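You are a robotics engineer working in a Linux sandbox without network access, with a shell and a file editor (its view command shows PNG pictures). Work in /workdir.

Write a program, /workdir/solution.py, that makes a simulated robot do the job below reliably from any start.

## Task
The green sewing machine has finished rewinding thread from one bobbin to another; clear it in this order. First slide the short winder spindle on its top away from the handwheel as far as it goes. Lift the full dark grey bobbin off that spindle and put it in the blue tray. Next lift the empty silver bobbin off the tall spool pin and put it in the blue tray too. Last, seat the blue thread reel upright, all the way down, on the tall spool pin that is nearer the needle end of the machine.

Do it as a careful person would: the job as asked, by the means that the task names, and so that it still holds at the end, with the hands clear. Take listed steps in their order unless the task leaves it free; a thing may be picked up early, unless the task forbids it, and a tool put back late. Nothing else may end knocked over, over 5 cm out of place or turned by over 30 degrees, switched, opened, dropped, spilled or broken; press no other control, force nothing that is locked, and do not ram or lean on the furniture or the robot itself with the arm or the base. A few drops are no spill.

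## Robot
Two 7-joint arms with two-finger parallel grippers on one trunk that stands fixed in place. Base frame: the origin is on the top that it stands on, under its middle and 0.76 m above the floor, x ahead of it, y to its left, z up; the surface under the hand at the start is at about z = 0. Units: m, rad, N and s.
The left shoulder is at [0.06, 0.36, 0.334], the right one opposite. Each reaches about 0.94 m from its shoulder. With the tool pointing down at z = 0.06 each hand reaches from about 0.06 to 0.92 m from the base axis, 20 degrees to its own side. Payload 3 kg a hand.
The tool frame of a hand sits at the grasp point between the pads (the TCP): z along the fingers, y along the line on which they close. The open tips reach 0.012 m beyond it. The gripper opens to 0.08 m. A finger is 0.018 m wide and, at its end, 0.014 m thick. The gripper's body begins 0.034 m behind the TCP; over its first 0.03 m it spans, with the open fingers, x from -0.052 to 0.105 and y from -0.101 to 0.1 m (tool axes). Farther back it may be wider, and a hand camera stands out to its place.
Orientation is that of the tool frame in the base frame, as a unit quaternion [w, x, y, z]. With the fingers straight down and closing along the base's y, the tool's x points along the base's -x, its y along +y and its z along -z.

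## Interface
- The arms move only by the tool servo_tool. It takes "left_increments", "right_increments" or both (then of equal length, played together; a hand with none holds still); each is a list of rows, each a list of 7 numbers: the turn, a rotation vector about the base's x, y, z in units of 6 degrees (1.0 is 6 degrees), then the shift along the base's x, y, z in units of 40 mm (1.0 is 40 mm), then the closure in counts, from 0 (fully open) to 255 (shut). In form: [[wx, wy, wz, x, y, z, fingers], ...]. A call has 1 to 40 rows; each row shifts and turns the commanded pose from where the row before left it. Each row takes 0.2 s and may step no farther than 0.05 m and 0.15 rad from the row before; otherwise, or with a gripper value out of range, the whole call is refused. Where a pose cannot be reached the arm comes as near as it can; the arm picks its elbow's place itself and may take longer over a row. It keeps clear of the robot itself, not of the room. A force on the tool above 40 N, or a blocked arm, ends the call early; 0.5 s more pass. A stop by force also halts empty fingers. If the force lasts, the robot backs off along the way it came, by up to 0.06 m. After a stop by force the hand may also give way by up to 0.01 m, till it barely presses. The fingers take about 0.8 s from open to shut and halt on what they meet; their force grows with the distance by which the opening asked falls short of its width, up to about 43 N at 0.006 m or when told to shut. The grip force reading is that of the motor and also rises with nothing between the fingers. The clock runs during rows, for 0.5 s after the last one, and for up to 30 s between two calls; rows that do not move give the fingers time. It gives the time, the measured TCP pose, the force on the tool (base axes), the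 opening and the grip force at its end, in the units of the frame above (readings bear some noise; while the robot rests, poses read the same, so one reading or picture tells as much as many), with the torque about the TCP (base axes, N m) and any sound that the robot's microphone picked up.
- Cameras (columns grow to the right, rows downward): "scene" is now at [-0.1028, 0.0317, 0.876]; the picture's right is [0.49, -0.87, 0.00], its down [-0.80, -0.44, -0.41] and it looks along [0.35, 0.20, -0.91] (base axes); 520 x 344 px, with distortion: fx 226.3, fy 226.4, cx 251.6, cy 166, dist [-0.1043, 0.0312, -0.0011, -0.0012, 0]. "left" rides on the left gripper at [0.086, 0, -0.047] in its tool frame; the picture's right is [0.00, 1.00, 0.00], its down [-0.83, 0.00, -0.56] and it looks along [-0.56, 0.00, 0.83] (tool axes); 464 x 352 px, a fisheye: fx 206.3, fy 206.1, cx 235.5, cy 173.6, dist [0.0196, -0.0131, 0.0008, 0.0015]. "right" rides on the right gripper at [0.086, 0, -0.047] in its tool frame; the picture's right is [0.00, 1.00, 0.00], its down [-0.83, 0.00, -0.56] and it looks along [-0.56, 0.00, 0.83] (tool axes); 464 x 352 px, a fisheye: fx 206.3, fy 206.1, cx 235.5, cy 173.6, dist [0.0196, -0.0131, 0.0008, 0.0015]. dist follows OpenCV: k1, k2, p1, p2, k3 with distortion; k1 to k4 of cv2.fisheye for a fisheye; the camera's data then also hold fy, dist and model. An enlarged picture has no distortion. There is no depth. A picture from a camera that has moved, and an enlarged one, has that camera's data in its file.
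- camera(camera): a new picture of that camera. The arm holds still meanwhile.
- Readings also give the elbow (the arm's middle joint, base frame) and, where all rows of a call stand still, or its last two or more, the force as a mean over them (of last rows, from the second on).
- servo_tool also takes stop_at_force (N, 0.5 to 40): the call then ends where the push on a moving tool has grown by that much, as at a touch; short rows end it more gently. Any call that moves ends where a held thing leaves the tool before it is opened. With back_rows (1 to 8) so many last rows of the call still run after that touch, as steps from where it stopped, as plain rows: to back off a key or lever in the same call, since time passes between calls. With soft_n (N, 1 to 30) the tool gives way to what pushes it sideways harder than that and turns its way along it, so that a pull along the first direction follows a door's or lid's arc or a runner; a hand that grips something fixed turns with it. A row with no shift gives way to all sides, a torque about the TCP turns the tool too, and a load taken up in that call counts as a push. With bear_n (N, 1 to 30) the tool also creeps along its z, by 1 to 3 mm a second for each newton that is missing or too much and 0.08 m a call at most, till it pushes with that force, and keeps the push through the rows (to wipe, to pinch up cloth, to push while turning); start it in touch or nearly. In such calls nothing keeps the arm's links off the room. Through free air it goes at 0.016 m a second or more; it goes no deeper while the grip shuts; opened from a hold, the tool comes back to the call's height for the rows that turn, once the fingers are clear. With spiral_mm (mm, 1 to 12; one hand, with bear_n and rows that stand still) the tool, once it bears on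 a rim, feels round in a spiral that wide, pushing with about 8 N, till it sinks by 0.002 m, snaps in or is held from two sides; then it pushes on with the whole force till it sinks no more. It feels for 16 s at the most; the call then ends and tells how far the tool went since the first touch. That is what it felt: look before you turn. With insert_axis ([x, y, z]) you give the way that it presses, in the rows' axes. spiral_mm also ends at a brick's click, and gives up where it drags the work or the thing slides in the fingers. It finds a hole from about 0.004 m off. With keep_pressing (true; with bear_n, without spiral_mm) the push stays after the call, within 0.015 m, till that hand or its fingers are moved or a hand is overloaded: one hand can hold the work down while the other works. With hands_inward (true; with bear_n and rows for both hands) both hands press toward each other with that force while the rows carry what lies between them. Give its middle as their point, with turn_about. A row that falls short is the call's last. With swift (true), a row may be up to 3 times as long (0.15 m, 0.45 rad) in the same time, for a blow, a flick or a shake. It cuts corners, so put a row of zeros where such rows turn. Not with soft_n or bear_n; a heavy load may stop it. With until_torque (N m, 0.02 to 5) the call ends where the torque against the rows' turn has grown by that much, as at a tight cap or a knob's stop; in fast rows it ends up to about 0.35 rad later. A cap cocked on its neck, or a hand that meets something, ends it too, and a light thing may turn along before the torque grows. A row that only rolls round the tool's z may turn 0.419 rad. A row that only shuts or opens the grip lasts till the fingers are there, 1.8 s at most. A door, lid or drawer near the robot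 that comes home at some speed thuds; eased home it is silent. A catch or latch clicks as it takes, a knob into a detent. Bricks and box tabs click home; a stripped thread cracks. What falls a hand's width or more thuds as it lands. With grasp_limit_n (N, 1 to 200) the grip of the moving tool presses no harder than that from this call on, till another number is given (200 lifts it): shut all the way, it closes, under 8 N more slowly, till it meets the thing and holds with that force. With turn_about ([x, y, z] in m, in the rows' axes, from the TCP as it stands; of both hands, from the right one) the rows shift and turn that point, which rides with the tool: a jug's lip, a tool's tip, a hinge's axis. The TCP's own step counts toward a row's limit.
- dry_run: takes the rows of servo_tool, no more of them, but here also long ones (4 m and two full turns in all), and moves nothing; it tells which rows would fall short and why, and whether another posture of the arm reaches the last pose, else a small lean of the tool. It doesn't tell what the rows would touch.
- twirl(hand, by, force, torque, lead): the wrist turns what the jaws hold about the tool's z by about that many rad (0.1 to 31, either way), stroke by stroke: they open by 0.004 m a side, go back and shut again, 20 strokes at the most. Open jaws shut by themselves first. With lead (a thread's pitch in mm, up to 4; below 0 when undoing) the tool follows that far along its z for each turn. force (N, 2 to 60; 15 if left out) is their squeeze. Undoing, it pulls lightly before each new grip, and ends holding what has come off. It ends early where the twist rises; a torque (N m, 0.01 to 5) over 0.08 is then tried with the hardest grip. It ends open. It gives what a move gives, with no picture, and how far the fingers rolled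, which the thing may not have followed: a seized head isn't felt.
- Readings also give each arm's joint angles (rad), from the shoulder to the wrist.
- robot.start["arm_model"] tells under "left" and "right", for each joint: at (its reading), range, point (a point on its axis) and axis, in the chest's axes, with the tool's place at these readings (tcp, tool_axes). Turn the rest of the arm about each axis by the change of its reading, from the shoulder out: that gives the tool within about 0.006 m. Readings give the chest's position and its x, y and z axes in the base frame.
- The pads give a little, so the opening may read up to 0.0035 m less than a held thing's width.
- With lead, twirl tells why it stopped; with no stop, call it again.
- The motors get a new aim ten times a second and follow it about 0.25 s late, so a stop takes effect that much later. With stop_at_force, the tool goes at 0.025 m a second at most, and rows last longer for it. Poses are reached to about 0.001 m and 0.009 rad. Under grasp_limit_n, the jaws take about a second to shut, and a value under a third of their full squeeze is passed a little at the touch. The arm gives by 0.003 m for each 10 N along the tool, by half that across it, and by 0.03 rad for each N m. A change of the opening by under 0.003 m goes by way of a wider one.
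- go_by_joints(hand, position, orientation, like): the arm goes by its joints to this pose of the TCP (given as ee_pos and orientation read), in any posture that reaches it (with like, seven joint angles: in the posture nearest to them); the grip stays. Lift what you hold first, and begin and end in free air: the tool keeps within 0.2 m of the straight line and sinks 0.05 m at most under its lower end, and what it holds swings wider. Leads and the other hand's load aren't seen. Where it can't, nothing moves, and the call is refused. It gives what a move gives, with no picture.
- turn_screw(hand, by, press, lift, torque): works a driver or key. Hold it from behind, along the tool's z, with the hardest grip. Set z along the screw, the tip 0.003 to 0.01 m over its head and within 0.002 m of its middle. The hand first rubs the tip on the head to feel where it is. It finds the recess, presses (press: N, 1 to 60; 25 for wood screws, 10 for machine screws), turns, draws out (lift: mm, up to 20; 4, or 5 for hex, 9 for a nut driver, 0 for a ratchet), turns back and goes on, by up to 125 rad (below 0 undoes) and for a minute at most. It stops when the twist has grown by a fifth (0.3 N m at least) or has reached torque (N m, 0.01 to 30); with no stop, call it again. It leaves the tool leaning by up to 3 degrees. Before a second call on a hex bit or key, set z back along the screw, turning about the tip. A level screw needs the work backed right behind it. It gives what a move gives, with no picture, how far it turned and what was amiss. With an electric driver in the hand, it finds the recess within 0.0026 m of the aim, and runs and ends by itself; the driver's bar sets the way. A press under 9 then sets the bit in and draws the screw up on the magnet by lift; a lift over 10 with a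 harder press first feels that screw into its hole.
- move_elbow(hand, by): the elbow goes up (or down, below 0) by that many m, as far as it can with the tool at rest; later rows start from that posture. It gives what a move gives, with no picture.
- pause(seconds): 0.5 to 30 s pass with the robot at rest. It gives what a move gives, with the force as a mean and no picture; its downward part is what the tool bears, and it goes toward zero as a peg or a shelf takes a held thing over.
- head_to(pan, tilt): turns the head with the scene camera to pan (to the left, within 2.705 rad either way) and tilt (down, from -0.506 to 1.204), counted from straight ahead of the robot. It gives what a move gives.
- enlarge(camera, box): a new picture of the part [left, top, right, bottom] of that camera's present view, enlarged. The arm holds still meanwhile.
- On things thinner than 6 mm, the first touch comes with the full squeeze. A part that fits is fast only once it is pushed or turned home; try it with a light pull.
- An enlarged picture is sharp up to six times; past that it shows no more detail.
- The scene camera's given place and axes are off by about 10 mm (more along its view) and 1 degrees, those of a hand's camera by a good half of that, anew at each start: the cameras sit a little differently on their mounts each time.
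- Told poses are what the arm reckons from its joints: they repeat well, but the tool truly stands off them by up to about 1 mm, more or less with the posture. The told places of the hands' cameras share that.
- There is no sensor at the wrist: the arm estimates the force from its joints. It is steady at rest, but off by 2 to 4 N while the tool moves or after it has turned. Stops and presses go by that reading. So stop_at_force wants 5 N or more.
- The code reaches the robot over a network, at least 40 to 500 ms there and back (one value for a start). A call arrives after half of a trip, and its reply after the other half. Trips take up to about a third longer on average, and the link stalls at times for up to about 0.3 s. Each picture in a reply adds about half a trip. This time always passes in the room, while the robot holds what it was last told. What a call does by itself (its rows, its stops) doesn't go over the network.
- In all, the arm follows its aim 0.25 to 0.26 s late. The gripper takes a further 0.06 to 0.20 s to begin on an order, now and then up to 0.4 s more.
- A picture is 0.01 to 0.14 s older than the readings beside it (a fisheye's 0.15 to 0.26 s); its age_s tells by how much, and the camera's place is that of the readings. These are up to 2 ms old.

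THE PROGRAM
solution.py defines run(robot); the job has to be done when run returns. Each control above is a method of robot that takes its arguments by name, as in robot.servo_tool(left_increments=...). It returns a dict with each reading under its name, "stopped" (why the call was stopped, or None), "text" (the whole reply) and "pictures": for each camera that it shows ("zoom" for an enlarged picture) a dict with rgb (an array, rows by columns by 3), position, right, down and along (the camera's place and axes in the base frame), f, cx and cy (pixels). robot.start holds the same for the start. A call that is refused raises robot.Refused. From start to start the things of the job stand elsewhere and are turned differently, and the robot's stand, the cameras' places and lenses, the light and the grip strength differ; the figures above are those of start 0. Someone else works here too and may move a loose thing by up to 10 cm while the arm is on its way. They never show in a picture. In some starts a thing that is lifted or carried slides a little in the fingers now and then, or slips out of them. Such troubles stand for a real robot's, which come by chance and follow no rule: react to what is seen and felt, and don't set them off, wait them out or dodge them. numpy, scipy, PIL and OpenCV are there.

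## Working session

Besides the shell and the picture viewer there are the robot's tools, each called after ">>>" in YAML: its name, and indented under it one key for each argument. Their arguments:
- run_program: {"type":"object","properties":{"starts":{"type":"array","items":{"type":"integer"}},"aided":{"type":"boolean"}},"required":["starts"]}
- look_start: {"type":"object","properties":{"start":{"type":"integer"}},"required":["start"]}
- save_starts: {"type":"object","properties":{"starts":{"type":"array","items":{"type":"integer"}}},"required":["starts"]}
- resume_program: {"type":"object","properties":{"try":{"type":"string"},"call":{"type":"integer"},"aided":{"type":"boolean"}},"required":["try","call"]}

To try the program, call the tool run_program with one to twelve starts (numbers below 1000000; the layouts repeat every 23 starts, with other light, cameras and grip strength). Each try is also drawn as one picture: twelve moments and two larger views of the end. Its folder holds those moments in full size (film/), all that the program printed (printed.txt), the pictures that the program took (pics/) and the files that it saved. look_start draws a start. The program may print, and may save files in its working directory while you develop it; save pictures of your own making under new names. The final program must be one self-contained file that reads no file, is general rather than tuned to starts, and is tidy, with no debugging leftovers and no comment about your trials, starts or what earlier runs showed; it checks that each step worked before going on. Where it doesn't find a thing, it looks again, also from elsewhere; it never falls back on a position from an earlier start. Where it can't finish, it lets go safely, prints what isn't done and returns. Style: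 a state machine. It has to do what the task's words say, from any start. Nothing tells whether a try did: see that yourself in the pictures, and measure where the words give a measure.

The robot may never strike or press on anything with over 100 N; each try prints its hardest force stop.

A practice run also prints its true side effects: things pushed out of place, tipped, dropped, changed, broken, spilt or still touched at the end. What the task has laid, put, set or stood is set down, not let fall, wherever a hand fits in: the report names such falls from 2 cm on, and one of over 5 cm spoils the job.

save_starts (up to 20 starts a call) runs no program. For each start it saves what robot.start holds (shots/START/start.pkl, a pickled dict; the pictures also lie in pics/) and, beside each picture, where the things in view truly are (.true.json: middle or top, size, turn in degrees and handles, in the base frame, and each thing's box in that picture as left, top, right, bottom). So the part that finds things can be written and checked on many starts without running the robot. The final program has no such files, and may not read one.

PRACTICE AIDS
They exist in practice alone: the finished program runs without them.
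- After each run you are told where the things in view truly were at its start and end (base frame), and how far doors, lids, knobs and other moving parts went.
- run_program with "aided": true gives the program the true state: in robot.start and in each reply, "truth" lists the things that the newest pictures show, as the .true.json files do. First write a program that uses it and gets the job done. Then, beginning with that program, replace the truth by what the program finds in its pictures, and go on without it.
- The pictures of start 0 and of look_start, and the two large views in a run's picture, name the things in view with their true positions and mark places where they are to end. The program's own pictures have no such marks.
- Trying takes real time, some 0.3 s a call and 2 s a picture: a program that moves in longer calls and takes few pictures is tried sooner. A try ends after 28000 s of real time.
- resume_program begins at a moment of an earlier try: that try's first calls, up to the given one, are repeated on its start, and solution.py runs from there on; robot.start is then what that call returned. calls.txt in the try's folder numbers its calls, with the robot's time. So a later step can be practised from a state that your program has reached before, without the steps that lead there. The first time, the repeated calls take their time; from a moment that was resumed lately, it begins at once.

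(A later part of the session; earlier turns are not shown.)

View /workdir/view/winder_end.png

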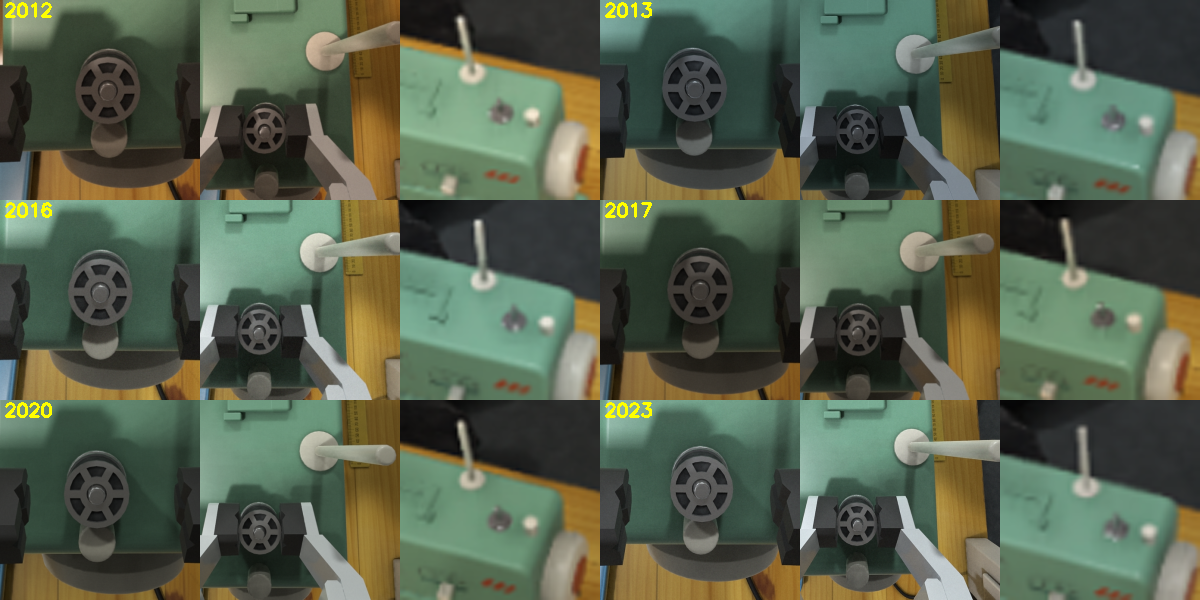

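View /workdir/view/s2016.png

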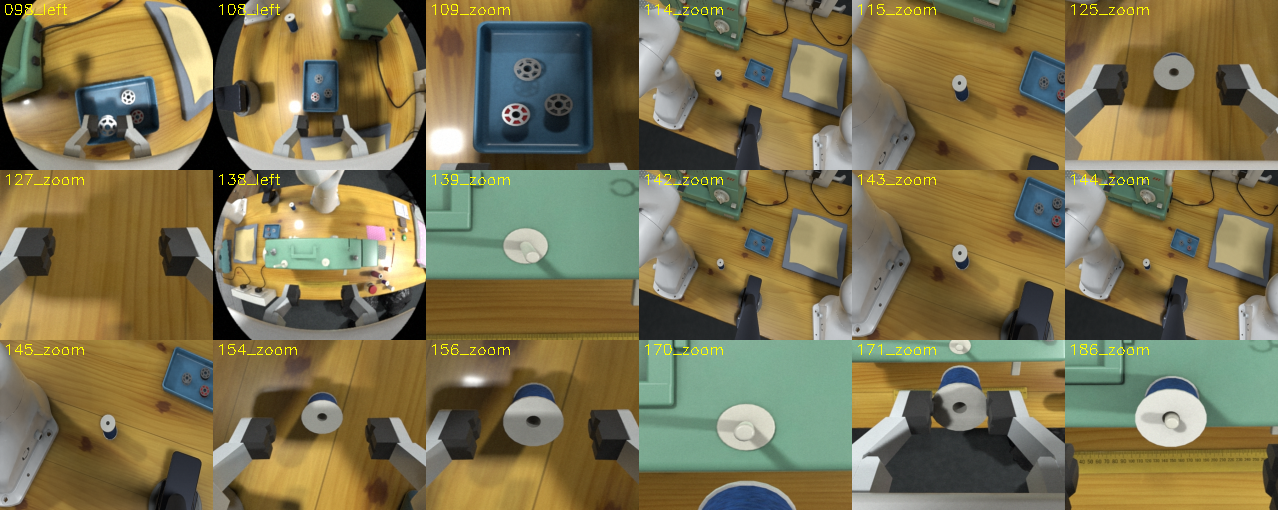

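>>> run_program:
  starts: [3000,3001,3002,3003,3004,3005,3006,3007,3008,3009,3010,3011]

```text
start 3000: the program ran to its end; ended at 335 s after 167 calls; force stops 0; side effects: none; picture: runs/067_start3000/film.png
truly, at the start (base frame, m): bobbin middle [0.362, 0.129, 0.287], turned 0.0 degrees; blue bobbin tray top [0.23, -0.03, 0.003], turned 85.0 degrees; empty bobbin middle [0.39, 0.302, 0.285], turned 0.0 degrees; thread reel middle [0.251, 0.105, 0.028], turned 34.0 degrees; green sewing machine left spool pin top [0.39, 0.302, 0.279], turned -90.0 degrees; green sewing machine carry grip middle [0.368, 0.238, 0.28], turned to -0.0 degrees (shut 0.0, open 90.0); green sewing machine handwheel middle [0.37, 0.087, 0.218], turned to -0.0 degrees (shut 0.0, open 360.0); green sewing machine stitch length slider middle [0.314, 0.179, 0.223], slid to 0.022 (shut 0.0, open 0.033); green sewing machine tension dial middle [0.315, 0.333, 0.228], turned to 60.0 degrees (shut 0.0, open 180.0); green sewing machine presser foot lever middle [0.433, 0.392, 0.151], turned to 70.0 degrees (shut 0.0, open 70.0)
truly, at the end (base frame, m): green sewing machine bobbin winder middle [0.362, 0.14, 0.278], slid to 0.0 (shut 0.0, open 0.011); bobbin middle [0.245, -0.05, 0.01], turned 86.0 degrees; blue bobbin tray top [0.23, -0.03, 0.003], turned 85.0 degrees; empty bobbin middle [0.229, -0.013, 0.01], turned -24.0 degrees; thread reel middle [0.39, 0.302, 0.307], turned -137.0 degrees; green sewing machine left spool pin top [0.39, 0.302, 0.279], turned -90.0 degrees; lid middle [0.565, 0.59, 0.069], turned -90.0 degrees; green sewing machine presser foot lever middle [0.433, 0.392, 0.151], turned to 69.8 degrees (shut 0.0, open 70.0); thread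 cone middle [0.485, 0.62, 0.048], turned 0.0 degrees; button jar middle [0.565, 0.59, 0.037], turned -90.0 degrees; green sewing machine tension dial middle [0.316, 0.333, 0.228], turned to 60.0 degrees (shut 0.0, open 180.0); green sewing machine needle bar middle [0.347, 0.39, 0.131], slid to 0.0008 (shut 0.0, open 0.028); green sewing machine carry grip middle [0.368, 0.238, 0.28], turned to -0.0 degrees (shut 0.0, open 90.0); thread reel middle [0.545, 0.71, 0.028], turned 0.0 degrees
truly, parts that move: green sewing machine carry grip turns from 0 (shut) to 90 (open) degrees: -0 at the start, -0 to -0 on the way, -0 at the end; green sewing machine handwheel turns from 0 (shut) to 360 (open) degrees: -0 at the start, -0 to -0 on the way, 0 at the end; green sewing machine stitch length slider slides from 0 (shut) to 33 (open) mm: 22 at the start, 22 to 22 on the way, 22 at the end; green sewing machine tension dial turns from 0 (shut) to 180 (open) degrees: 60 at the start, 60 to 60 on the way, 60 at the end; green sewing machine presser foot lever turns from 0 (shut) to 70 (open) degrees: 70 at the start, 69.8 to 70 on the way, 69.8 at the end; green sewing machine stitch dial turns from 0 (shut) to 250 (open) degrees: 0 at the start, 0 to 0 on the way, 0 at the end; green sewing machine reverse lever slides from 0 (shut) to 12 (open) mm: -0 at the start, -0 to -0 on the way, -0 at the end; green sewing machine bobbin cover slides from 0 (shut) to 27 (open) mm: 0 at the start, 0 to 0 on the way, 0 at the end
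done: slide the winder spindle to its stop
done: put the full bobbin in the tray
done: put the empty bobbin in the tray
done: seat the thread reel on its spool pin

start 3001: the program ran to its end; ended at 261 s after 132 calls; force stops 0; side effects: none; picture: runs/067_start3001/film.png
truly, at the start (base frame, m): bobbin middle [0.312, 0.229, 0.287], turned 0.0 degrees; blue bobbin tray top [0.18, 0.07, 0.003], turned 85.0 degrees; empty bobbin middle [0.34, 0.402, 0.285], turned 0.0 degrees; thread reel middle [0.039, 0.188, 0.028], turned 106.0 degrees; green sewing machine left spool pin top [0.34, 0.402, 0.279], turned -90.0 degrees; green sewing machine carry grip middle [0.318, 0.338, 0.28], turned to -0.0 degrees (shut 0.0, open 90.0); green sewing machine tension dial middle [0.265, 0.433, 0.228], turned to 60.0 degrees (shut 0.0, open 180.0); green sewing machine handwheel middle [0.32, 0.187, 0.218], turned to -0.0 degrees (shut 0.0, open 360.0)
truly, at the end (base frame, m): bobbin middle [0.196, 0.05, 0.01], turned 86.0 degrees; blue bobbin tray top [0.18, 0.07, 0.003], turned 85.0 degrees; empty bobbin middle [0.183, 0.085, 0.01], turned -25.0 degrees; thread reel middle [0.34, 0.402, 0.307], turned 168.0 degrees; green sewing machine left spool pin top [0.34, 0.402, 0.279], turned -90.0 degrees; green sewing machine presser foot lever middle [0.383, 0.492, 0.151], turned to 69.8 degrees (shut 0.0, open 70.0); green sewing machine carry grip middle [0.318, 0.338, 0.28], turned to -0.0 degrees (shut 0.0, open 90.0); lid middle [0.515, 0.69, 0.069], turned -90.0 degrees; green sewing machine tension dial middle [0.265, 0.433, 0.228], turned to 60.0 degrees (shut 0.0, open 180.0); green sewing machine needle bar middle [0.297,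 0.49, 0.131], slid to 0.0005 (shut 0.0, open 0.028); button jar middle [0.515, 0.69, 0.037], turned -90.0 degrees; green sewing machine presser foot middle [0.31, 0.494, 0.111], slid to 0.007 (shut 0.0, open 0.007)
truly, parts that move: green sewing machine carry grip turns from 0 (shut) to 90 (open) degrees: -0 at the start, -0 to -0 on the way, -0 at the end; green sewing machine tension dial turns from 0 (shut) to 180 (open) degrees: 60 at the start, 60 to 60 on the way, 60 at the end; green sewing machine handwheel turns from 0 (shut) to 360 (open) degrees: -0 at the start, -0 to -0 on the way, 0 at the end; green sewing machine presser foot slides from 0 (shut) to 7 (open) mm: 7 at the start, 7 to 7 on the way, 7 at the end; green sewing machine stitch length slider slides from 0 (shut) to 33 (open) mm: 22 at the start, 22 to 22 on the way, 22 at the end; green sewing machine stitch dial turns from 0 (shut) to 250 (open) degrees: 0 at the start, 0 to 0 on the way, 0 at the end; green sewing machine reverse lever slides from 0 (shut) to 12 (open) mm: -0 at the start, -0 to -0 on the way, -0 at the end; green sewing machine bobbin cover slides from 0 (shut) to 27 (open) mm: 0 at the start, 0 to 0 on the way, 0 at the end
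done: slide the winder spindle to its stop
done: put the full bobbin in the tray
done: put the empty bobbin in the tray
done: seat the thread reel on its spool pin

start 3002: the program ran to its end; ended at 229 s after 136 calls; force stops 0; side effects: none; picture: runs/067_start3002/film.png
truly, at the start (base frame, m): green sewing machine bobbin winder middle [0.362, 0.179, 0.278], slid to 0.011 (shut 0.0, open 0.011); bobbin middle [0.362, 0.179, 0.287], turned 0.0 degrees; blue bobbin tray top [0.23, 0.02, 0.003], turned 85.0 degrees; empty bobbin middle [0.39, 0.352, 0.285], turned 0.0 degrees; thread reel middle [0.112, 0.205, 0.028], turned 21.0 degrees; green sewing machine left spool pin top [0.39, 0.352, 0.279], turned -90.0 degrees; green sewing machine carry grip middle [0.368, 0.288, 0.28], turned to -0.0 degrees (shut 0.0, open 90.0); green sewing machine handwheel middle [0.37, 0.137, 0.218], turned to -0.0 degrees (shut 0.0, open 360.0); green sewing machine tension dial middle [0.315, 0.383, 0.228], turned to 60.0 degrees (shut 0.0, open 180.0); green sewing machine presser foot lever middle [0.433, 0.442, 0.151], turned to 70.0 degrees (shut 0.0, open 70.0); green sewing machine stitch length slider middle [0.314, 0.229, 0.223], slid to 0.022 (shut 0.0, open 0.033); green sewing machine middle [0.367, 0.336, 0.172], turned -90.0 degrees
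truly, at the end (base frame, m): bobbin middle [0.246, 0.001, 0.01], turned 86.0 degrees; blue bobbin tray top [0.23, 0.02, 0.003], turned 85.0 degrees; empty bobbin middle [0.225, 0.036, 0.01], turned 166.0 degrees; thread reel middle [0.391, 0.352, 0.307], turned 98.0 degrees; green sewing machine left spool pin top [0.39, 0.352, 0.279], turned -90.0 degrees; green sewing machine presser foot lever middle [0.433, 0.442, 0.151], turned to 69.9 degrees (shut 0.0, open 70.0); lid middle [0.565, 0.64, 0.069], turned -90.0 degrees; green sewing machine tension dial middle [0.315, 0.383, 0.228], turned to 60.0 degrees (shut 0.0, open 180.0); green sewing machine carry grip middle [0.368, 0.288, 0.28], turned to -0.0 degrees (shut 0.0, open 90.0); thread cone middle [0.485, 0.67, 0.048], turned 0.0 degrees; button jar middle [0.565, 0.64, 0.037], turned -90.0 degrees; green sewing machine presser foot middle [0.36, 0.444, 0.111], slid to 0.007 (shut 0.0, open 0.007)
truly, parts that move: green sewing machine bobbin winder slides from 0 (shut) to 11 (open) mm: 11 at the start, -0 to 11 on the way, -0 at the end; green sewing machine carry grip turns from 0 (shut) to 90 (open) degrees: -0 at the start, -0 to -0 on the way, -0 at the end; green sewing machine handwheel turns from 0 (shut) to 360 (open) degrees: -0 at the start, -0 to -0 on the way, 0 at the end; green sewing machine tension dial turns from 0 (shut) to 180 (open) degrees: 60 at the start, 60 to 60 on the way, 60 at the end; green sewing machine presser foot lever turns from 0 (shut) to 70 (open) degrees: 70 at the start, 69.9 to 70 on the way, 69.9 at the end; green sewing machine stitch length slider slides from 0 (shut) to 33 (open) mm: 22 at the start, 22 to 22 on the way, 22 at the end; green sewing machine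 stitch dial turns from 0 (shut) to 250 (open) degrees: 0 at the start, 0 to 0 on the way, 0 at the end; green sewing machine reverse lever slides from 0 (shut) to 12 (open) mm: -0 at the start, -0 to -0 on the way, -0 at the end
done: slide the winder spindle to its stop
done: put the full bobbin in the tray
done: put the empty bobbin in the tray
done: seat the thread reel on its spool pin

start 3003: the program ran to its end; ended at 506 s after 317 calls; force stops 0; side effects: bobbin bare tipped; bobbin bare was dropped, not set down; picture: runs/067_start3003/film.png
truly, at the start (base frame, m): bobbin middle [0.362, 0.179, 0.287], turned 0.0 degrees; blue bobbin tray top [0.23, 0.02, 0.003], turned 85.0 degrees; empty bobbin middle [0.39, 0.352, 0.285], turned 0.0 degrees; thread reel middle [0.108, 0.072, 0.028], turned 113.0 degrees; green sewing machine left spool pin top [0.39, 0.352, 0.279], turned -90.0 degrees; green sewing machine carry grip middle [0.368, 0.288, 0.28], turned to -0.0 degrees (shut 0.0, open 90.0); green sewing machine tension dial middle [0.315, 0.383, 0.228], turned to 60.0 degrees (shut 0.0, open 180.0); green sewing machine stitch length slider middle [0.314, 0.229, 0.223], slid to 0.022 (shut 0.0, open 0.033); green sewing machine handwheel middle [0.37, 0.137, 0.218], turned to -0.0 degrees (shut 0.0, open 360.0)
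truly, at the end (base frame, m): bobbin middle [0.247, 0.0, 0.01], turned 127.0 degrees; blue bobbin tray top [0.23, 0.02, 0.003], turned 85.0 degrees; empty bobbin middle [0.259, -0.248, 0.026], turned -117.0 degrees; thread reel middle [0.39, 0.352, 0.307], turned 157.0 degrees; green sewing machine left spool pin top [0.39, 0.352, 0.279], turned -90.0 degrees; green sewing machine presser foot lever middle [0.433, 0.442, 0.151], turned to 69.8 degrees (shut 0.0, open 70.0); lid middle [0.565, 0.64, 0.069], turned -90.0 degrees; green sewing machine tension dial middle [0.316, 0.383, 0.228], turned to 60.0 degrees (shut 0.0, open 180.0); green sewing machine carry grip middle [0.368, 0.288, 0.28], turned to -0.0 degrees (shut 0.0, open 90.0); thread cone middle [0.485, 0.67, 0.048], turned 0.0 degrees; button jar middle [0.565, 0.64, 0.037], turned -90.0 degrees
truly, parts that move: green sewing machine carry grip turns from 0 (shut) to 90 (open) degrees: -0 at the start, -0 to -0 on the way, -0 at the end; green sewing machine tension dial turns from 0 (shut) to 180 (open) degrees: 60 at the start, 60 to 60 on the way, 60 at the end; green sewing machine stitch length slider slides from 0 (shut) to 33 (open) mm: 22 at the start, 22 to 22 on the way, 22 at the end; green sewing machine handwheel turns from 0 (shut) to 360 (open) degrees: -0 at the start, -0 to -0 on the way, 0 at the end; green sewing machine stitch dial turns from 0 (shut) to 250 (open) degrees: 0 at the start, 0 to 0 on the way, 0 at the end; green sewing machine reverse lever slides from 0 (shut) to 12 (open) mm: -0 at the start, -0 to -0 on the way, -0 at the end; green sewing machine bobbin cover slides from 0 (shut) to 27 (open) mm: 0 at the start, 0 to 0 on the way, 0 at the end; green sewing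 machine bobbin winder slides from 0 (shut) to 11 (open) mm: 11 at the start, -0 to 11 on the way, 0 at the end
done: slide the winder spindle to its stop
done: put the full bobbin in the tray
stow_bobbin: the empty bobbin is no longer between the fingers
the empty bobbin is not to be seen
done: seat the thread reel on its spool pin
not done: put the empty bobbin in the tray

start 3004: the program ran to its end; ended at 330 s after 162 calls; force stops 0; side effects: none; picture: runs/067_start3004/film.png
truly, at the start (base frame, m): bobbin middle [0.362, 0.129, 0.287], turned 0.0 degrees; blue bobbin tray top [0.23, -0.03, 0.003], turned 85.0 degrees; empty bobbin middle [0.39, 0.302, 0.285], turned 0.0 degrees; thread reel middle [0.207, 0.231, 0.028], turned 150.0 degrees; green sewing machine left spool pin top [0.39, 0.302, 0.279], turned -90.0 degrees; green sewing machine carry grip middle [0.368, 0.238, 0.28], turned to -0.0 degrees (shut 0.0, open 90.0); green sewing machine handwheel middle [0.37, 0.087, 0.218], turned to -0.0 degrees (shut 0.0, open 360.0); green sewing machine stitch length slider middle [0.314, 0.179, 0.223], slid to 0.022 (shut 0.0, open 0.033); green sewing machine tension dial middle [0.315, 0.333, 0.228], turned to 60.0 degrees (shut 0.0, open 180.0); green sewing machine stitch dial middle [0.31, 0.174, 0.135], turned to 0.0 degrees (shut 0.0, open 250.0); green sewing machine reverse lever middle [0.309, 0.118, 0.102], slid to -0.0 (shut 0.0, open 0.012); green sewing machine middle [0.367, 0.286, 0.172], turned -90.0 degrees
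truly, at the end (base frame, m): bobbin middle [0.247, -0.049, 0.01], turned 85.0 degrees; blue bobbin tray top [0.23, -0.03, 0.003], turned 85.0 degrees; empty bobbin middle [0.231, -0.014, 0.01], turned -24.0 degrees; thread reel middle [0.391, 0.302, 0.307], turned -114.0 degrees; green sewing machine left spool pin top [0.39, 0.302, 0.279], turned -90.0 degrees; lid middle [0.565, 0.59, 0.069], turned -90.0 degrees; green sewing machine presser foot lever middle [0.433, 0.392, 0.151], turned to 69.8 degrees (shut 0.0, open 70.0); thread cone middle [0.485, 0.62, 0.048], turned 0.0 degrees; button jar middle [0.565, 0.59, 0.037], turned -90.0 degrees; green sewing machine tension dial middle [0.315, 0.333, 0.228], turned to 60.0 degrees (shut 0.0, open 180.0); green sewing machine carry grip middle [0.368, 0.238, 0.28], turned to -0.0 degrees (shut 0.0, open 90.0); thread reel middle [0.545, 0.71, 0.028], turned 0.0 degrees
truly, parts that move: green sewing machine carry grip turns from 0 (shut) to 90 (open) degrees: -0 at the start, -0 to -0 on the way, -0 at the end; green sewing machine handwheel turns from 0 (shut) to 360 (open) degrees: -0 at the start, -0 to -0 on the way, -0 at the end; green sewing machine stitch length slider slides from 0 (shut) to 33 (open) mm: 22 at the start, 22 to 22 on the way, 22 at the end; green sewing machine tension dial turns from 0 (shut) to 180 (open) degrees: 60 at the start, 60 to 60 on the way, 60 at the end; green sewing machine stitch dial turns from 0 (shut) to 250 (open) degrees: 0 at the start, 0 to 0 on the way, 0 at the end; green sewing machine reverse lever slides from 0 (shut) to 12 (open) mm: -0 at the start, -0 to -0 on the way, -0 at the end; green sewing machine bobbin cover slides from 0 (shut) to 27 (open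) mm: 0 at the start, 0 to 0 on the way, 0 at the end; green sewing machine bobbin winder slides from 0 (shut) to 11 (open) mm: 11 at the start, -0 to 11 on the way, -0 at the end
done: slide the winder spindle to its stop
done: put the full bobbin in the tray
done: put the empty bobbin in the tray
done: seat the thread reel on its spool pin

start 3005: the program ran to its end; ended at 202 s after 134 calls; force stops 0; side effects: none; picture: runs/067_start3005/film.png
truly, at the start (base frame, m): bobbin middle [0.362, 0.179, 0.287], turned 0.0 degrees; blue bobbin tray top [0.23, 0.02, 0.003], turned 85.0 degrees; empty bobbin middle [0.39, 0.352, 0.285], turned 0.0 degrees; thread reel middle [0.16, 0.197, 0.028], turned 45.0 degrees; green sewing machine left spool pin top [0.39, 0.352, 0.279], turned -90.0 degrees; green sewing machine carry grip middle [0.368, 0.288, 0.28], turned to -0.0 degrees (shut 0.0, open 90.0); green sewing machine handwheel middle [0.37, 0.137, 0.218], turned to -0.0 degrees (shut 0.0, open 360.0); green sewing machine tension dial middle [0.315, 0.383, 0.228], turned to 60.0 degrees (shut 0.0, open 180.0); green sewing machine stitch length slider middle [0.314, 0.229, 0.223], slid to 0.022 (shut 0.0, open 0.033)
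truly, at the end (base frame, m): bobbin middle [0.246, 0.0, 0.01], turned 60.0 degrees; blue bobbin tray top [0.23, 0.019, 0.003], turned 85.0 degrees; empty bobbin middle [0.222, 0.037, 0.01], turned 146.0 degrees; thread reel middle [0.39, 0.353, 0.307], turned 106.0 degrees; green sewing machine left spool pin top [0.39, 0.352, 0.279], turned -90.0 degrees; green sewing machine presser foot lever middle [0.433, 0.442, 0.151], turned to 69.9 degrees (shut 0.0, open 70.0); lid middle [0.565, 0.64, 0.069], turned -90.0 degrees; green sewing machine tension dial middle [0.315, 0.383, 0.228], turned to 60.0 degrees (shut 0.0, open 180.0); green sewing machine carry grip middle [0.368, 0.288, 0.28], turned to -0.0 degrees (shut 0.0, open 90.0); thread cone middle [0.485, 0.67, 0.048], turned 0.0 degrees; button jar middle [0.565, 0.64, 0.037], turned -90.0 degrees; green sewing machine presser foot middle [0.36, 0.444, 0.111], slid to 0.007 (shut 0.0, open 0.007)
truly, parts that move: green sewing machine carry grip turns from 0 (shut) to 90 (open) degrees: -0 at the start, -0 to -0 on the way, -0 at the end; green sewing machine handwheel turns from 0 (shut) to 360 (open) degrees: -0 at the start, -0 to -0 on the way, 0 at the end; green sewing machine tension dial turns from 0 (shut) to 180 (open) degrees: 60 at the start, 60 to 60 on the way, 60 at the end; green sewing machine stitch length slider slides from 0 (shut) to 33 (open) mm: 22 at the start, 22 to 22 on the way, 22 at the end; green sewing machine presser foot slides from 0 (shut) to 7 (open) mm: 7 at the start, 7 to 7 on the way, 7 at the end; green sewing machine stitch dial turns from 0 (shut) to 250 (open) degrees: 0 at the start, 0 to 0 on the way, 0 at the end; green sewing machine reverse lever slides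 from 0 (shut) to 12 (open) mm: -0 at the start, -0 to -0 on the way, -0 at the end; green sewing machine bobbin cover slides from 0 (shut) to 27 (open) mm: 0 at the start, 0 to 0 on the way, 0 at the end
done: slide the winder spindle to its stop
done: put the full bobbin in the tray
done: put the empty bobbin in the tray
done: seat the thread reel on its spool pin

start 3006: the program ran to its end; ended at 207 s after 135 calls; force stops 0; side effects: none; picture: runs/067_start3006/film.png
truly, at the start (base frame, m): bobbin middle [0.362, 0.229, 0.287], turned 0.0 degrees; blue bobbin tray top [0.23, 0.07, 0.003], turned 85.0 degrees; empty bobbin middle [0.39, 0.402, 0.285], turned 0.0 degrees; thread reel middle [0.038, 0.176, 0.028], turned 24.0 degrees; green sewing machine left spool pin top [0.39, 0.402, 0.279], turned -90.0 degrees; green sewing machine carry grip middle [0.368, 0.338, 0.28], turned to -0.0 degrees (shut 0.0, open 90.0); green sewing machine tension dial middle [0.315, 0.433, 0.228], turned to 60.0 degrees (shut 0.0, open 180.0); green sewing machine handwheel middle [0.37, 0.187, 0.218], turned to -0.0 degrees (shut 0.0, open 360.0); green sewing machine stitch length slider middle [0.314, 0.279, 0.223], slid to 0.022 (shut 0.0, open 0.033)
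truly, at the end (base frame, m): bobbin middle [0.245, 0.051, 0.01], turned 85.0 degrees; blue bobbin tray top [0.23, 0.07, 0.003], turned 85.0 degrees; empty bobbin middle [0.212, 0.089, 0.01], turned 175.0 degrees; thread reel middle [0.39, 0.402, 0.307], turned 100.0 degrees; green sewing machine left spool pin top [0.39, 0.402, 0.279], turned -90.0 degrees; green sewing machine presser foot lever middle [0.433, 0.492, 0.151], turned to 69.9 degrees (shut 0.0, open 70.0); green sewing machine carry grip middle [0.368, 0.338, 0.28], turned to -0.0 degrees (shut 0.0, open 90.0); green sewing machine tension dial middle [0.315, 0.433, 0.228], turned to 60.0 degrees (shut 0.0, open 180.0); lid middle [0.565, 0.69, 0.069], turned -90.0 degrees; button jar middle [0.565, 0.69, 0.037], turned -90.0 degrees; thread cone middle [0.485, 0.72, 0.048], turned 0.0 degrees; green sewing machine winder shaft middle [0.362, 0.24, 0.283], turned to 9.6 degrees (shut 0.0, open 360.0); green sewing machine middle [0.367, 0.386, 0.172], turned -90.0 degrees
truly, parts that move: green sewing machine carry grip turns from 0 (shut) to 90 (open) degrees: -0 at the start, -0 to -0 on the way, -0 at the end; green sewing machine tension dial turns from 0 (shut) to 180 (open) degrees: 60 at the start, 60 to 60 on the way, 60 at the end; green sewing machine handwheel turns from 0 (shut) to 360 (open) degrees: -0 at the start, -0 to -0 on the way, -0 at the end; green sewing machine stitch length slider slides from 0 (shut) to 33 (open) mm: 22 at the start, 22 to 22 on the way, 22 at the end; green sewing machine presser foot lever turns from 0 (shut) to 70 (open) degrees: 70 at the start, 69.9 to 70 on the way, 69.9 at the end; green sewing machine stitch dial turns from 0 (shut) to 250 (open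) degrees: 0 at the start, 0 to 0 on the way, 0 at the end; green sewing machine bobbin cover slides from 0 (shut) to 27 (open) mm: 0 at the start, 0 to 0 on the way, 0 at the end; green sewing machine reverse lever slides from 0 (shut) to 12 (open) mm: -0 at the start, -0 to -0 on the way, -0 at the end
done: slide the winder spindle to its stop
done: put the full bobbin in the tray
done: put the empty bobbin in the tray
done: seat the thread reel on its spool pin

start 3007: the program ran to its end; ended at 298 s after 161 calls; force stops 0; side effects: none; picture: runs/067_start3007/film.png
truly, at the start (base frame, m): green sewing machine bobbin winder middle [0.312, 0.229, 0.278], slid to 0.011 (shut 0.0, open 0.011); bobbin middle [0.312, 0.229, 0.287], turned 0.0 degrees; blue bobbin tray top [0.18, 0.07, 0.003], turned 85.0 degrees; empty bobbin middle [0.34, 0.402, 0.285], turned 0.0 degrees; thread reel middle [0.061, 0.221, 0.028], turned 172.0 degrees; green sewing machine left spool pin top [0.34, 0.402, 0.279], turned -90.0 degrees; green sewing machine carry grip middle [0.318, 0.338, 0.28], turned to -0.0 degrees (shut 0.0, open 90.0); green sewing machine handwheel middle [0.32, 0.187, 0.218], turned to -0.0 degrees (shut 0.0, open 360.0); green sewing machine tension dial middle [0.265, 0.433, 0.228], turned to 60.0 degrees (shut 0.0, open 180.0); green sewing machine stitch length slider middle [0.264, 0.279, 0.223], slid to 0.022 (shut 0.0, open 0.033); green sewing machine run button middle [0.268, 0.433, 0.203], slid to -0.0 (shut 0.0, open 0.003); green sewing machine presser foot lever middle [0.383, 0.492, 0.151], turned to 70.0 degrees (shut 0.0, open 70.0)
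truly, at the end (base frame, m): bobbin middle [0.179, 0.091, 0.01], turned 67.0 degrees; blue bobbin tray top [0.18, 0.07, 0.003], turned 85.0 degrees; empty bobbin middle [0.19, 0.05, 0.01], turned 7.0 degrees; thread reel middle [0.34, 0.402, 0.307], turned -116.0 degrees; green sewing machine left spool pin top [0.34, 0.402, 0.279], turned -90.0 degrees; green sewing machine presser foot lever middle [0.383, 0.492, 0.151], turned to 69.8 degrees (shut 0.0, open 70.0); green sewing machine carry grip middle [0.318, 0.338, 0.28], turned to -0.0 degrees (shut 0.0, open 90.0); lid middle [0.515, 0.69, 0.069], turned -90.0 degrees; green sewing machine tension dial middle [0.265, 0.433, 0.228], turned to 60.0 degrees (shut 0.0, open 180.0); green sewing machine needle bar middle [0.297, 0.49, 0.131], slid to 0.0005 (shut 0.0, open 0.028); button jar middle [0.515, 0.69, 0.037], turned -90.0 degrees; green sewing machine presser foot middle [0.31, 0.494, 0.111], slid to 0.007 (shut 0.0, open 0.007)
truly, parts that move: green sewing machine bobbin winder slides from 0 (shut) to 11 (open) mm: 11 at the start, -0 to 11 on the way, 0 at the end; green sewing machine carry grip turns from 0 (shut) to 90 (open) degrees: -0 at the start, -0 to -0 on the way, -0 at the end; green sewing machine handwheel turns from 0 (shut) to 360 (open) degrees: -0 at the start, -0 to -0 on the way, 0 at the end; green sewing machine tension dial turns from 0 (shut) to 180 (open) degrees: 60 at the start, 60 to 60 on the way, 60 at the end; green sewing machine stitch length slider slides from 0 (shut) to 33 (open) mm: 22 at the start, 22 to 22 on the way, 22 at the end; green sewing machine run button slides from 0 (shut) to 3 (open) mm: -0 at the start, -0 to -0 on the way, -0 at the end;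 green sewing machine presser foot lever turns from 0 (shut) to 70 (open) degrees: 70 at the start, 69.8 to 70 on the way, 69.8 at the end; green sewing machine stitch dial turns from 0 (shut) to 250 (open) degrees: 0 at the start, 0 to 0 on the way, 0 at the end
done: slide the winder spindle to its stop
done: put the full bobbin in the tray
done: put the empty bobbin in the tray
done: seat the thread reel on its spool pin

start 3008: the program ran to its end; ended at 271 s after 143 calls; force stops 0; side effects: none; picture: runs/067_start3008/film.png
truly, at the start (base frame, m): bobbin middle [0.362, 0.229, 0.287], turned 0.0 degrees; blue bobbin tray top [0.23, 0.07, 0.003], turned 85.0 degrees; empty bobbin middle [0.39, 0.402, 0.285], turned 0.0 degrees; thread reel middle [0.066, 0.202, 0.028], turned -108.0 degrees; green sewing machine left spool pin top [0.39, 0.402, 0.279], turned -90.0 degrees; green sewing machine carry grip middle [0.368, 0.338, 0.28], turned to -0.0 degrees (shut 0.0, open 90.0); green sewing machine tension dial middle [0.315, 0.433, 0.228], turned to 60.0 degrees (shut 0.0, open 180.0); green sewing machine stitch length slider middle [0.314, 0.279, 0.223], slid to 0.022 (shut 0.0, open 0.033); green sewing machine handwheel middle [0.37, 0.187, 0.218], turned to -0.0 degrees (shut 0.0, open 360.0); green sewing machine middle [0.367, 0.386, 0.172], turned -90.0 degrees; green sewing machine presser foot middle [0.36, 0.494, 0.111], slid to 0.007 (shut 0.0, open 0.007)
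truly, at the end (base frame, m): bobbin middle [0.246, 0.052, 0.01], turned 47.0 degrees; blue bobbin tray top [0.23, 0.07, 0.003], turned 85.0 degrees; empty bobbin middle [0.215, 0.09, 0.01], turned 177.0 degrees; thread reel middle [0.39, 0.401, 0.307], turned -23.0 degrees; green sewing machine left spool pin top [0.39, 0.402, 0.279], turned -90.0 degrees; green sewing machine presser foot lever middle [0.433, 0.492, 0.151], turned to 69.8 degrees (shut 0.0, open 70.0); green sewing machine carry grip middle [0.368, 0.338, 0.28], turned to -0.0 degrees (shut 0.0, open 90.0); green sewing machine tension dial middle [0.316, 0.433, 0.228], turned to 60.0 degrees (shut 0.0, open 180.0); lid middle [0.565, 0.69, 0.069], turned -90.0 degrees; green sewing machine presser foot middle [0.36, 0.494, 0.111], slid to 0.007 (shut 0.0, open 0.007); button jar middle [0.565, 0.69, 0.037], turned -90.0 degrees; thread cone middle [0.485, 0.72, 0.048], turned 0.0 degrees; green sewing machine winder shaft middle [0.362, 0.24, 0.283], turned to -3.5 degrees (shut 0.0, open 360.0); green sewing machine middle [0.367, 0.386, 0.172], turned -90.0 degrees
truly, parts that move: green sewing machine carry grip turns from 0 (shut) to 90 (open) degrees: -0 at the start, -0 to -0 on the way, -0 at the end; green sewing machine tension dial turns from 0 (shut) to 180 (open) degrees: 60 at the start, 60 to 60 on the way, 60 at the end; green sewing machine stitch length slider slides from 0 (shut) to 33 (open) mm: 22 at the start, 22 to 22 on the way, 22 at the end; green sewing machine handwheel turns from 0 (shut) to 360 (open) degrees: -0 at the start, -0 to -0 on the way, -0 at the end; green sewing machine presser foot slides from 0 (shut) to 7 (open) mm: 7 at the start, 7 to 7 on the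 way, 7 at the end; green sewing machine stitch dial turns from 0 (shut) to 250 (open) degrees: 0 at the start, 0 to 0 on the way, 0 at the end; green sewing machine reverse lever slides from 0 (shut) to 12 (open) mm: -0 at the start, -0 to -0 on the way, -0 at the end; green sewing machine bobbin cover slides from 0 (shut) to 27 (open) mm: 0 at the start, 0 to 0 on the way, 0 at the end
done: slide the winder spindle to its stop
done: put the full bobbin in the tray
done: put the empty bobbin in the tray
done: seat the thread reel on its spool pin

start 3009: the program ran to its end; ended at 208 s after 138 calls; force stops 0; side effects: none; picture: runs/067_start3009/film.png
truly, at the start (base frame, m): bobbin middle [0.312, 0.229, 0.287], turned 0.0 degrees; blue bobbin tray top [0.18, 0.07, 0.003], turned 85.0 degrees; empty bobbin middle [0.34, 0.402, 0.285], turned 0.0 degrees; thread reel middle [0.28, 0.107, 0.028], turned -61.0 degrees; green sewing machine left spool pin top [0.34, 0.402, 0.279], turned -90.0 degrees; green sewing machine handwheel middle [0.32, 0.187, 0.218], turned to -0.0 degrees (shut 0.0, open 360.0); green sewing machine carry grip middle [0.318, 0.338, 0.28], turned to -0.0 degrees (shut 0.0, open 90.0); green sewing machine stitch length slider middle [0.264, 0.279, 0.223], slid to 0.022 (shut 0.0, open 0.033); green sewing machine tension dial middle [0.265, 0.433, 0.228], turned to 60.0 degrees (shut 0.0, open 180.0); green sewing machine run button middle [0.268, 0.433, 0.203], slid to -0.0 (shut 0.0, open 0.003)
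truly, at the end (base frame, m): bobbin middle [0.187, 0.087, 0.01], turned -129.0 degrees; blue bobbin tray top [0.18, 0.07, 0.003], turned 85.0 degrees; empty bobbin middle [0.187, 0.047, 0.01], turned -18.0 degrees; thread reel middle [0.34, 0.402, 0.307], turned -9.0 degrees; green sewing machine left spool pin top [0.34, 0.402, 0.279], turned -90.0 degrees; green sewing machine presser foot lever middle [0.383, 0.492, 0.151], turned to 69.9 degrees (shut 0.0, open 70.0); green sewing machine carry grip middle [0.318, 0.338, 0.28], turned to -0.0 degrees (shut 0.0, open 90.0); lid middle [0.515, 0.69, 0.069], turned -90.0 degrees; green sewing machine tension dial middle [0.265, 0.433, 0.228], turned to 60.0 degrees (shut 0.0, open 180.0); green sewing machine needle bar middle [0.297, 0.49, 0.131], slid to 0.0003 (shut 0.0, open 0.028); button jar middle [0.515, 0.69, 0.037], turned -90.0 degrees; green sewing machine presser foot middle [0.31, 0.494, 0.111], slid to 0.007 (shut 0.0, open 0.007)
truly, parts that move: green sewing machine handwheel turns from 0 (shut) to 360 (open) degrees: -0 at the start, -0 to -0 on the way, 0 at the end; green sewing machine carry grip turns from 0 (shut) to 90 (open) degrees: -0 at the start, -0 to -0 on the way, -0 at the end; green sewing machine stitch length slider slides from 0 (shut) to 33 (open) mm: 22 at the start, 22 to 22 on the way, 22 at the end; green sewing machine tension dial turns from 0 (shut) to 180 (open) degrees: 60 at the start, 60 to 60 on the way, 60 at the end; green sewing machine run button slides from 0 (shut) to 3 (open) mm: -0 at the start, -0 to -0 on the way, -0 at the end; green sewing machine presser foot lever turns from 0 (shut) to 70 (open) degrees: 70 at the start, 69.9 to 70 on the way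, 69.9 at the end; green sewing machine stitch dial turns from 0 (shut) to 250 (open) degrees: 0 at the start, 0 to 0 on the way, 0 at the end; green sewing machine reverse lever slides from 0 (shut) to 12 (open) mm: -0 at the start, -0 to -0 on the way, -0 at the end
done: slide the winder spindle to its stop
done: put the full bobbin in the tray
done: put the empty bobbin in the tray
done: seat the thread reel on its spool pin

start 3010: the program ran to its end; ended at 275 s after 157 calls; force stops 0; side effects: none; picture: runs/067_start3010/film.png
truly, at the start (base frame, m): bobbin middle [0.362, 0.179, 0.287], turned 0.0 degrees; blue bobbin tray top [0.23, 0.02, 0.003], turned 85.0 degrees; empty bobbin middle [0.39, 0.352, 0.285], turned 0.0 degrees; thread reel middle [0.151, 0.25, 0.028], turned 84.0 degrees; green sewing machine left spool pin top [0.39, 0.352, 0.279], turned -90.0 degrees; green sewing machine tension dial middle [0.315, 0.383, 0.228], turned to 60.0 degrees (shut 0.0, open 180.0); green sewing machine carry grip middle [0.368, 0.288, 0.28], turned to -0.0 degrees (shut 0.0, open 90.0); green sewing machine run button middle [0.318, 0.383, 0.203], slid to -0.0 (shut 0.0, open 0.003); green sewing machine handwheel middle [0.37, 0.137, 0.218], turned to -0.0 degrees (shut 0.0, open 360.0); green sewing machine stitch length slider middle [0.314, 0.229, 0.223], slid to 0.022 (shut 0.0, open 0.033)
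truly, at the end (base frame, m): bobbin middle [0.247, 0.0, 0.01], turned 85.0 degrees; blue bobbin tray top [0.23, 0.02, 0.003], turned 85.0 degrees; empty bobbin middle [0.225, 0.036, 0.01], turned 165.0 degrees; thread reel middle [0.39, 0.351, 0.307], turned 154.0 degrees; green sewing machine left spool pin top [0.39, 0.352, 0.279], turned -90.0 degrees; green sewing machine presser foot lever middle [0.433, 0.442, 0.151], turned to 69.8 degrees (shut 0.0, open 70.0); lid middle [0.565, 0.64, 0.069], turned -90.0 degrees; green sewing machine tension dial middle [0.316, 0.383, 0.228], turned to 60.0 degrees (shut 0.0, open 180.0); green sewing machine carry grip middle [0.368, 0.288, 0.28], turned to -0.0 degrees (shut 0.0, open 90.0); thread cone middle [0.485, 0.67, 0.048], turned 0.0 degrees; button jar middle [0.565, 0.64, 0.037], turned -90.0 degrees; green sewing machine presser foot middle [0.36, 0.444, 0.111], slid to 0.007 (shut 0.0, open 0.007)
truly, parts that move: green sewing machine tension dial turns from 0 (shut) to 180 (open) degrees: 60 at the start, 60 to 60 on the way, 60 at the end; green sewing machine carry grip turns from 0 (shut) to 90 (open) degrees: -0 at the start, -0 to -0 on the way, -0 at the end; green sewing machine run button slides from 0 (shut) to 3 (open) mm: -0 at the start, -0 to -0 on the way, -0 at the end; green sewing machine handwheel turns from 0 (shut) to 360 (open) degrees: -0 at the start, -0 to -0 on the way, 0 at the end; green sewing machine stitch length slider slides from 0 (shut) to 33 (open) mm: 22 at the start, 22 to 22 on the way, 22 at the end; green sewing machine stitch dial turns from 0 (shut) to 250 (open) degrees: 0 at the start, 0 to 0 on the way, 0 at the end; green sewing machine reverse lever slides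 from 0 (shut) to 12 (open) mm: -0 at the start, -0 to -0 on the way, -0 at the end; green sewing machine bobbin cover slides from 0 (shut) to 27 (open) mm: 0 at the start, 0 to 0 on the way, 0 at the end
done: slide the winder spindle to its stop
done: put the full bobbin in the tray
done: put the empty bobbin in the tray
done: seat the thread reel on its spool pin

start 3011: the program ran to its end; ended at 271 s after 161 calls; force stops 0; side effects: none; picture: runs/067_start3011/film.png
truly, at the start (base frame, m): bobbin middle [0.312, 0.229, 0.287], turned 0.0 degrees; blue bobbin tray top [0.18, 0.07, 0.003], turned 85.0 degrees; empty bobbin middle [0.34, 0.402, 0.285], turned 0.0 degrees; thread reel middle [0.064, 0.063, 0.028], turned 131.0 degrees; green sewing machine left spool pin top [0.34, 0.402, 0.279], turned -90.0 degrees; green sewing machine carry grip middle [0.318, 0.338, 0.28], turned to -0.0 degrees (shut 0.0, open 90.0); green sewing machine tension dial middle [0.265, 0.433, 0.228], turned to 60.0 degrees (shut 0.0, open 180.0); green sewing machine handwheel middle [0.32, 0.187, 0.218], turned to -0.0 degrees (shut 0.0, open 360.0); green sewing machine stitch length slider middle [0.264, 0.279, 0.223], slid to 0.022 (shut 0.0, open 0.033); green sewing machine presser foot lever middle [0.383, 0.492, 0.151], turned to 70.0 degrees (shut 0.0, open 70.0)
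truly, at the end (base frame, m): bobbin middle [0.196, 0.052, 0.01], turned 84.0 degrees; blue bobbin tray top [0.18, 0.07, 0.003], turned 85.0 degrees; empty bobbin middle [0.18, 0.086, 0.01], turned -25.0 degrees; thread reel middle [0.34, 0.402, 0.307], turned -101.0 degrees; green sewing machine left spool pin top [0.34, 0.402, 0.279], turned -90.0 degrees; green sewing machine presser foot lever middle [0.383, 0.492, 0.151], turned to 69.8 degrees (shut 0.0, open 70.0); green sewing machine carry grip middle [0.318, 0.338, 0.28], turned to -0.0 degrees (shut 0.0, open 90.0); lid middle [0.515, 0.69, 0.069], turned -90.0 degrees; green sewing machine tension dial middle [0.265, 0.433, 0.228], turned to 60.0 degrees (shut 0.0, open 180.0); green sewing machine needle bar middle [0.297, 0.49, 0.131], slid to 0.0004 (shut 0.0, open 0.028); button jar middle [0.515, 0.69, 0.037], turned -90.0 degrees; green sewing machine presser foot middle [0.31, 0.494, 0.111], slid to 0.007 (shut 0.0, open 0.007)
truly, parts that move: green sewing machine carry grip turns from 0 (shut) to 90 (open) degrees: -0 at the start, -0 to -0 on the way, -0 at the end; green sewing machine tension dial turns from 0 (shut) to 180 (open) degrees: 60 at the start, 60 to 60 on the way, 60 at the end; green sewing machine handwheel turns from 0 (shut) to 360 (open) degrees: -0 at the start, -0 to -0 on the way, -0 at the end; green sewing machine stitch length slider slides from 0 (shut) to 33 (open) mm: 22 at the start, 22 to 22 on the way, 22 at the end; green sewing machine presser foot lever turns from 0 (shut) to 70 (open) degrees: 70 at the start, 69.8 to 70 on the way, 69.8 at the end; green sewing machine stitch dial turns from 0 (shut) to 250 (open) degrees: 0 at the start, 0 to 0 on the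 way, 0 at the end; green sewing machine bobbin cover slides from 0 (shut) to 27 (open) mm: 0 at the start, 0 to 0 on the way, 0 at the end; green sewing machine reverse lever slides from 0 (shut) to 12 (open) mm: -0 at the start, -0 to -0 on the way, -0 at the end
done: slide the winder spindle to its stop
done: put the full bobbin in the tray
done: put the empty bobbin in the tray
done: seat the thread reel on its spool pin
```

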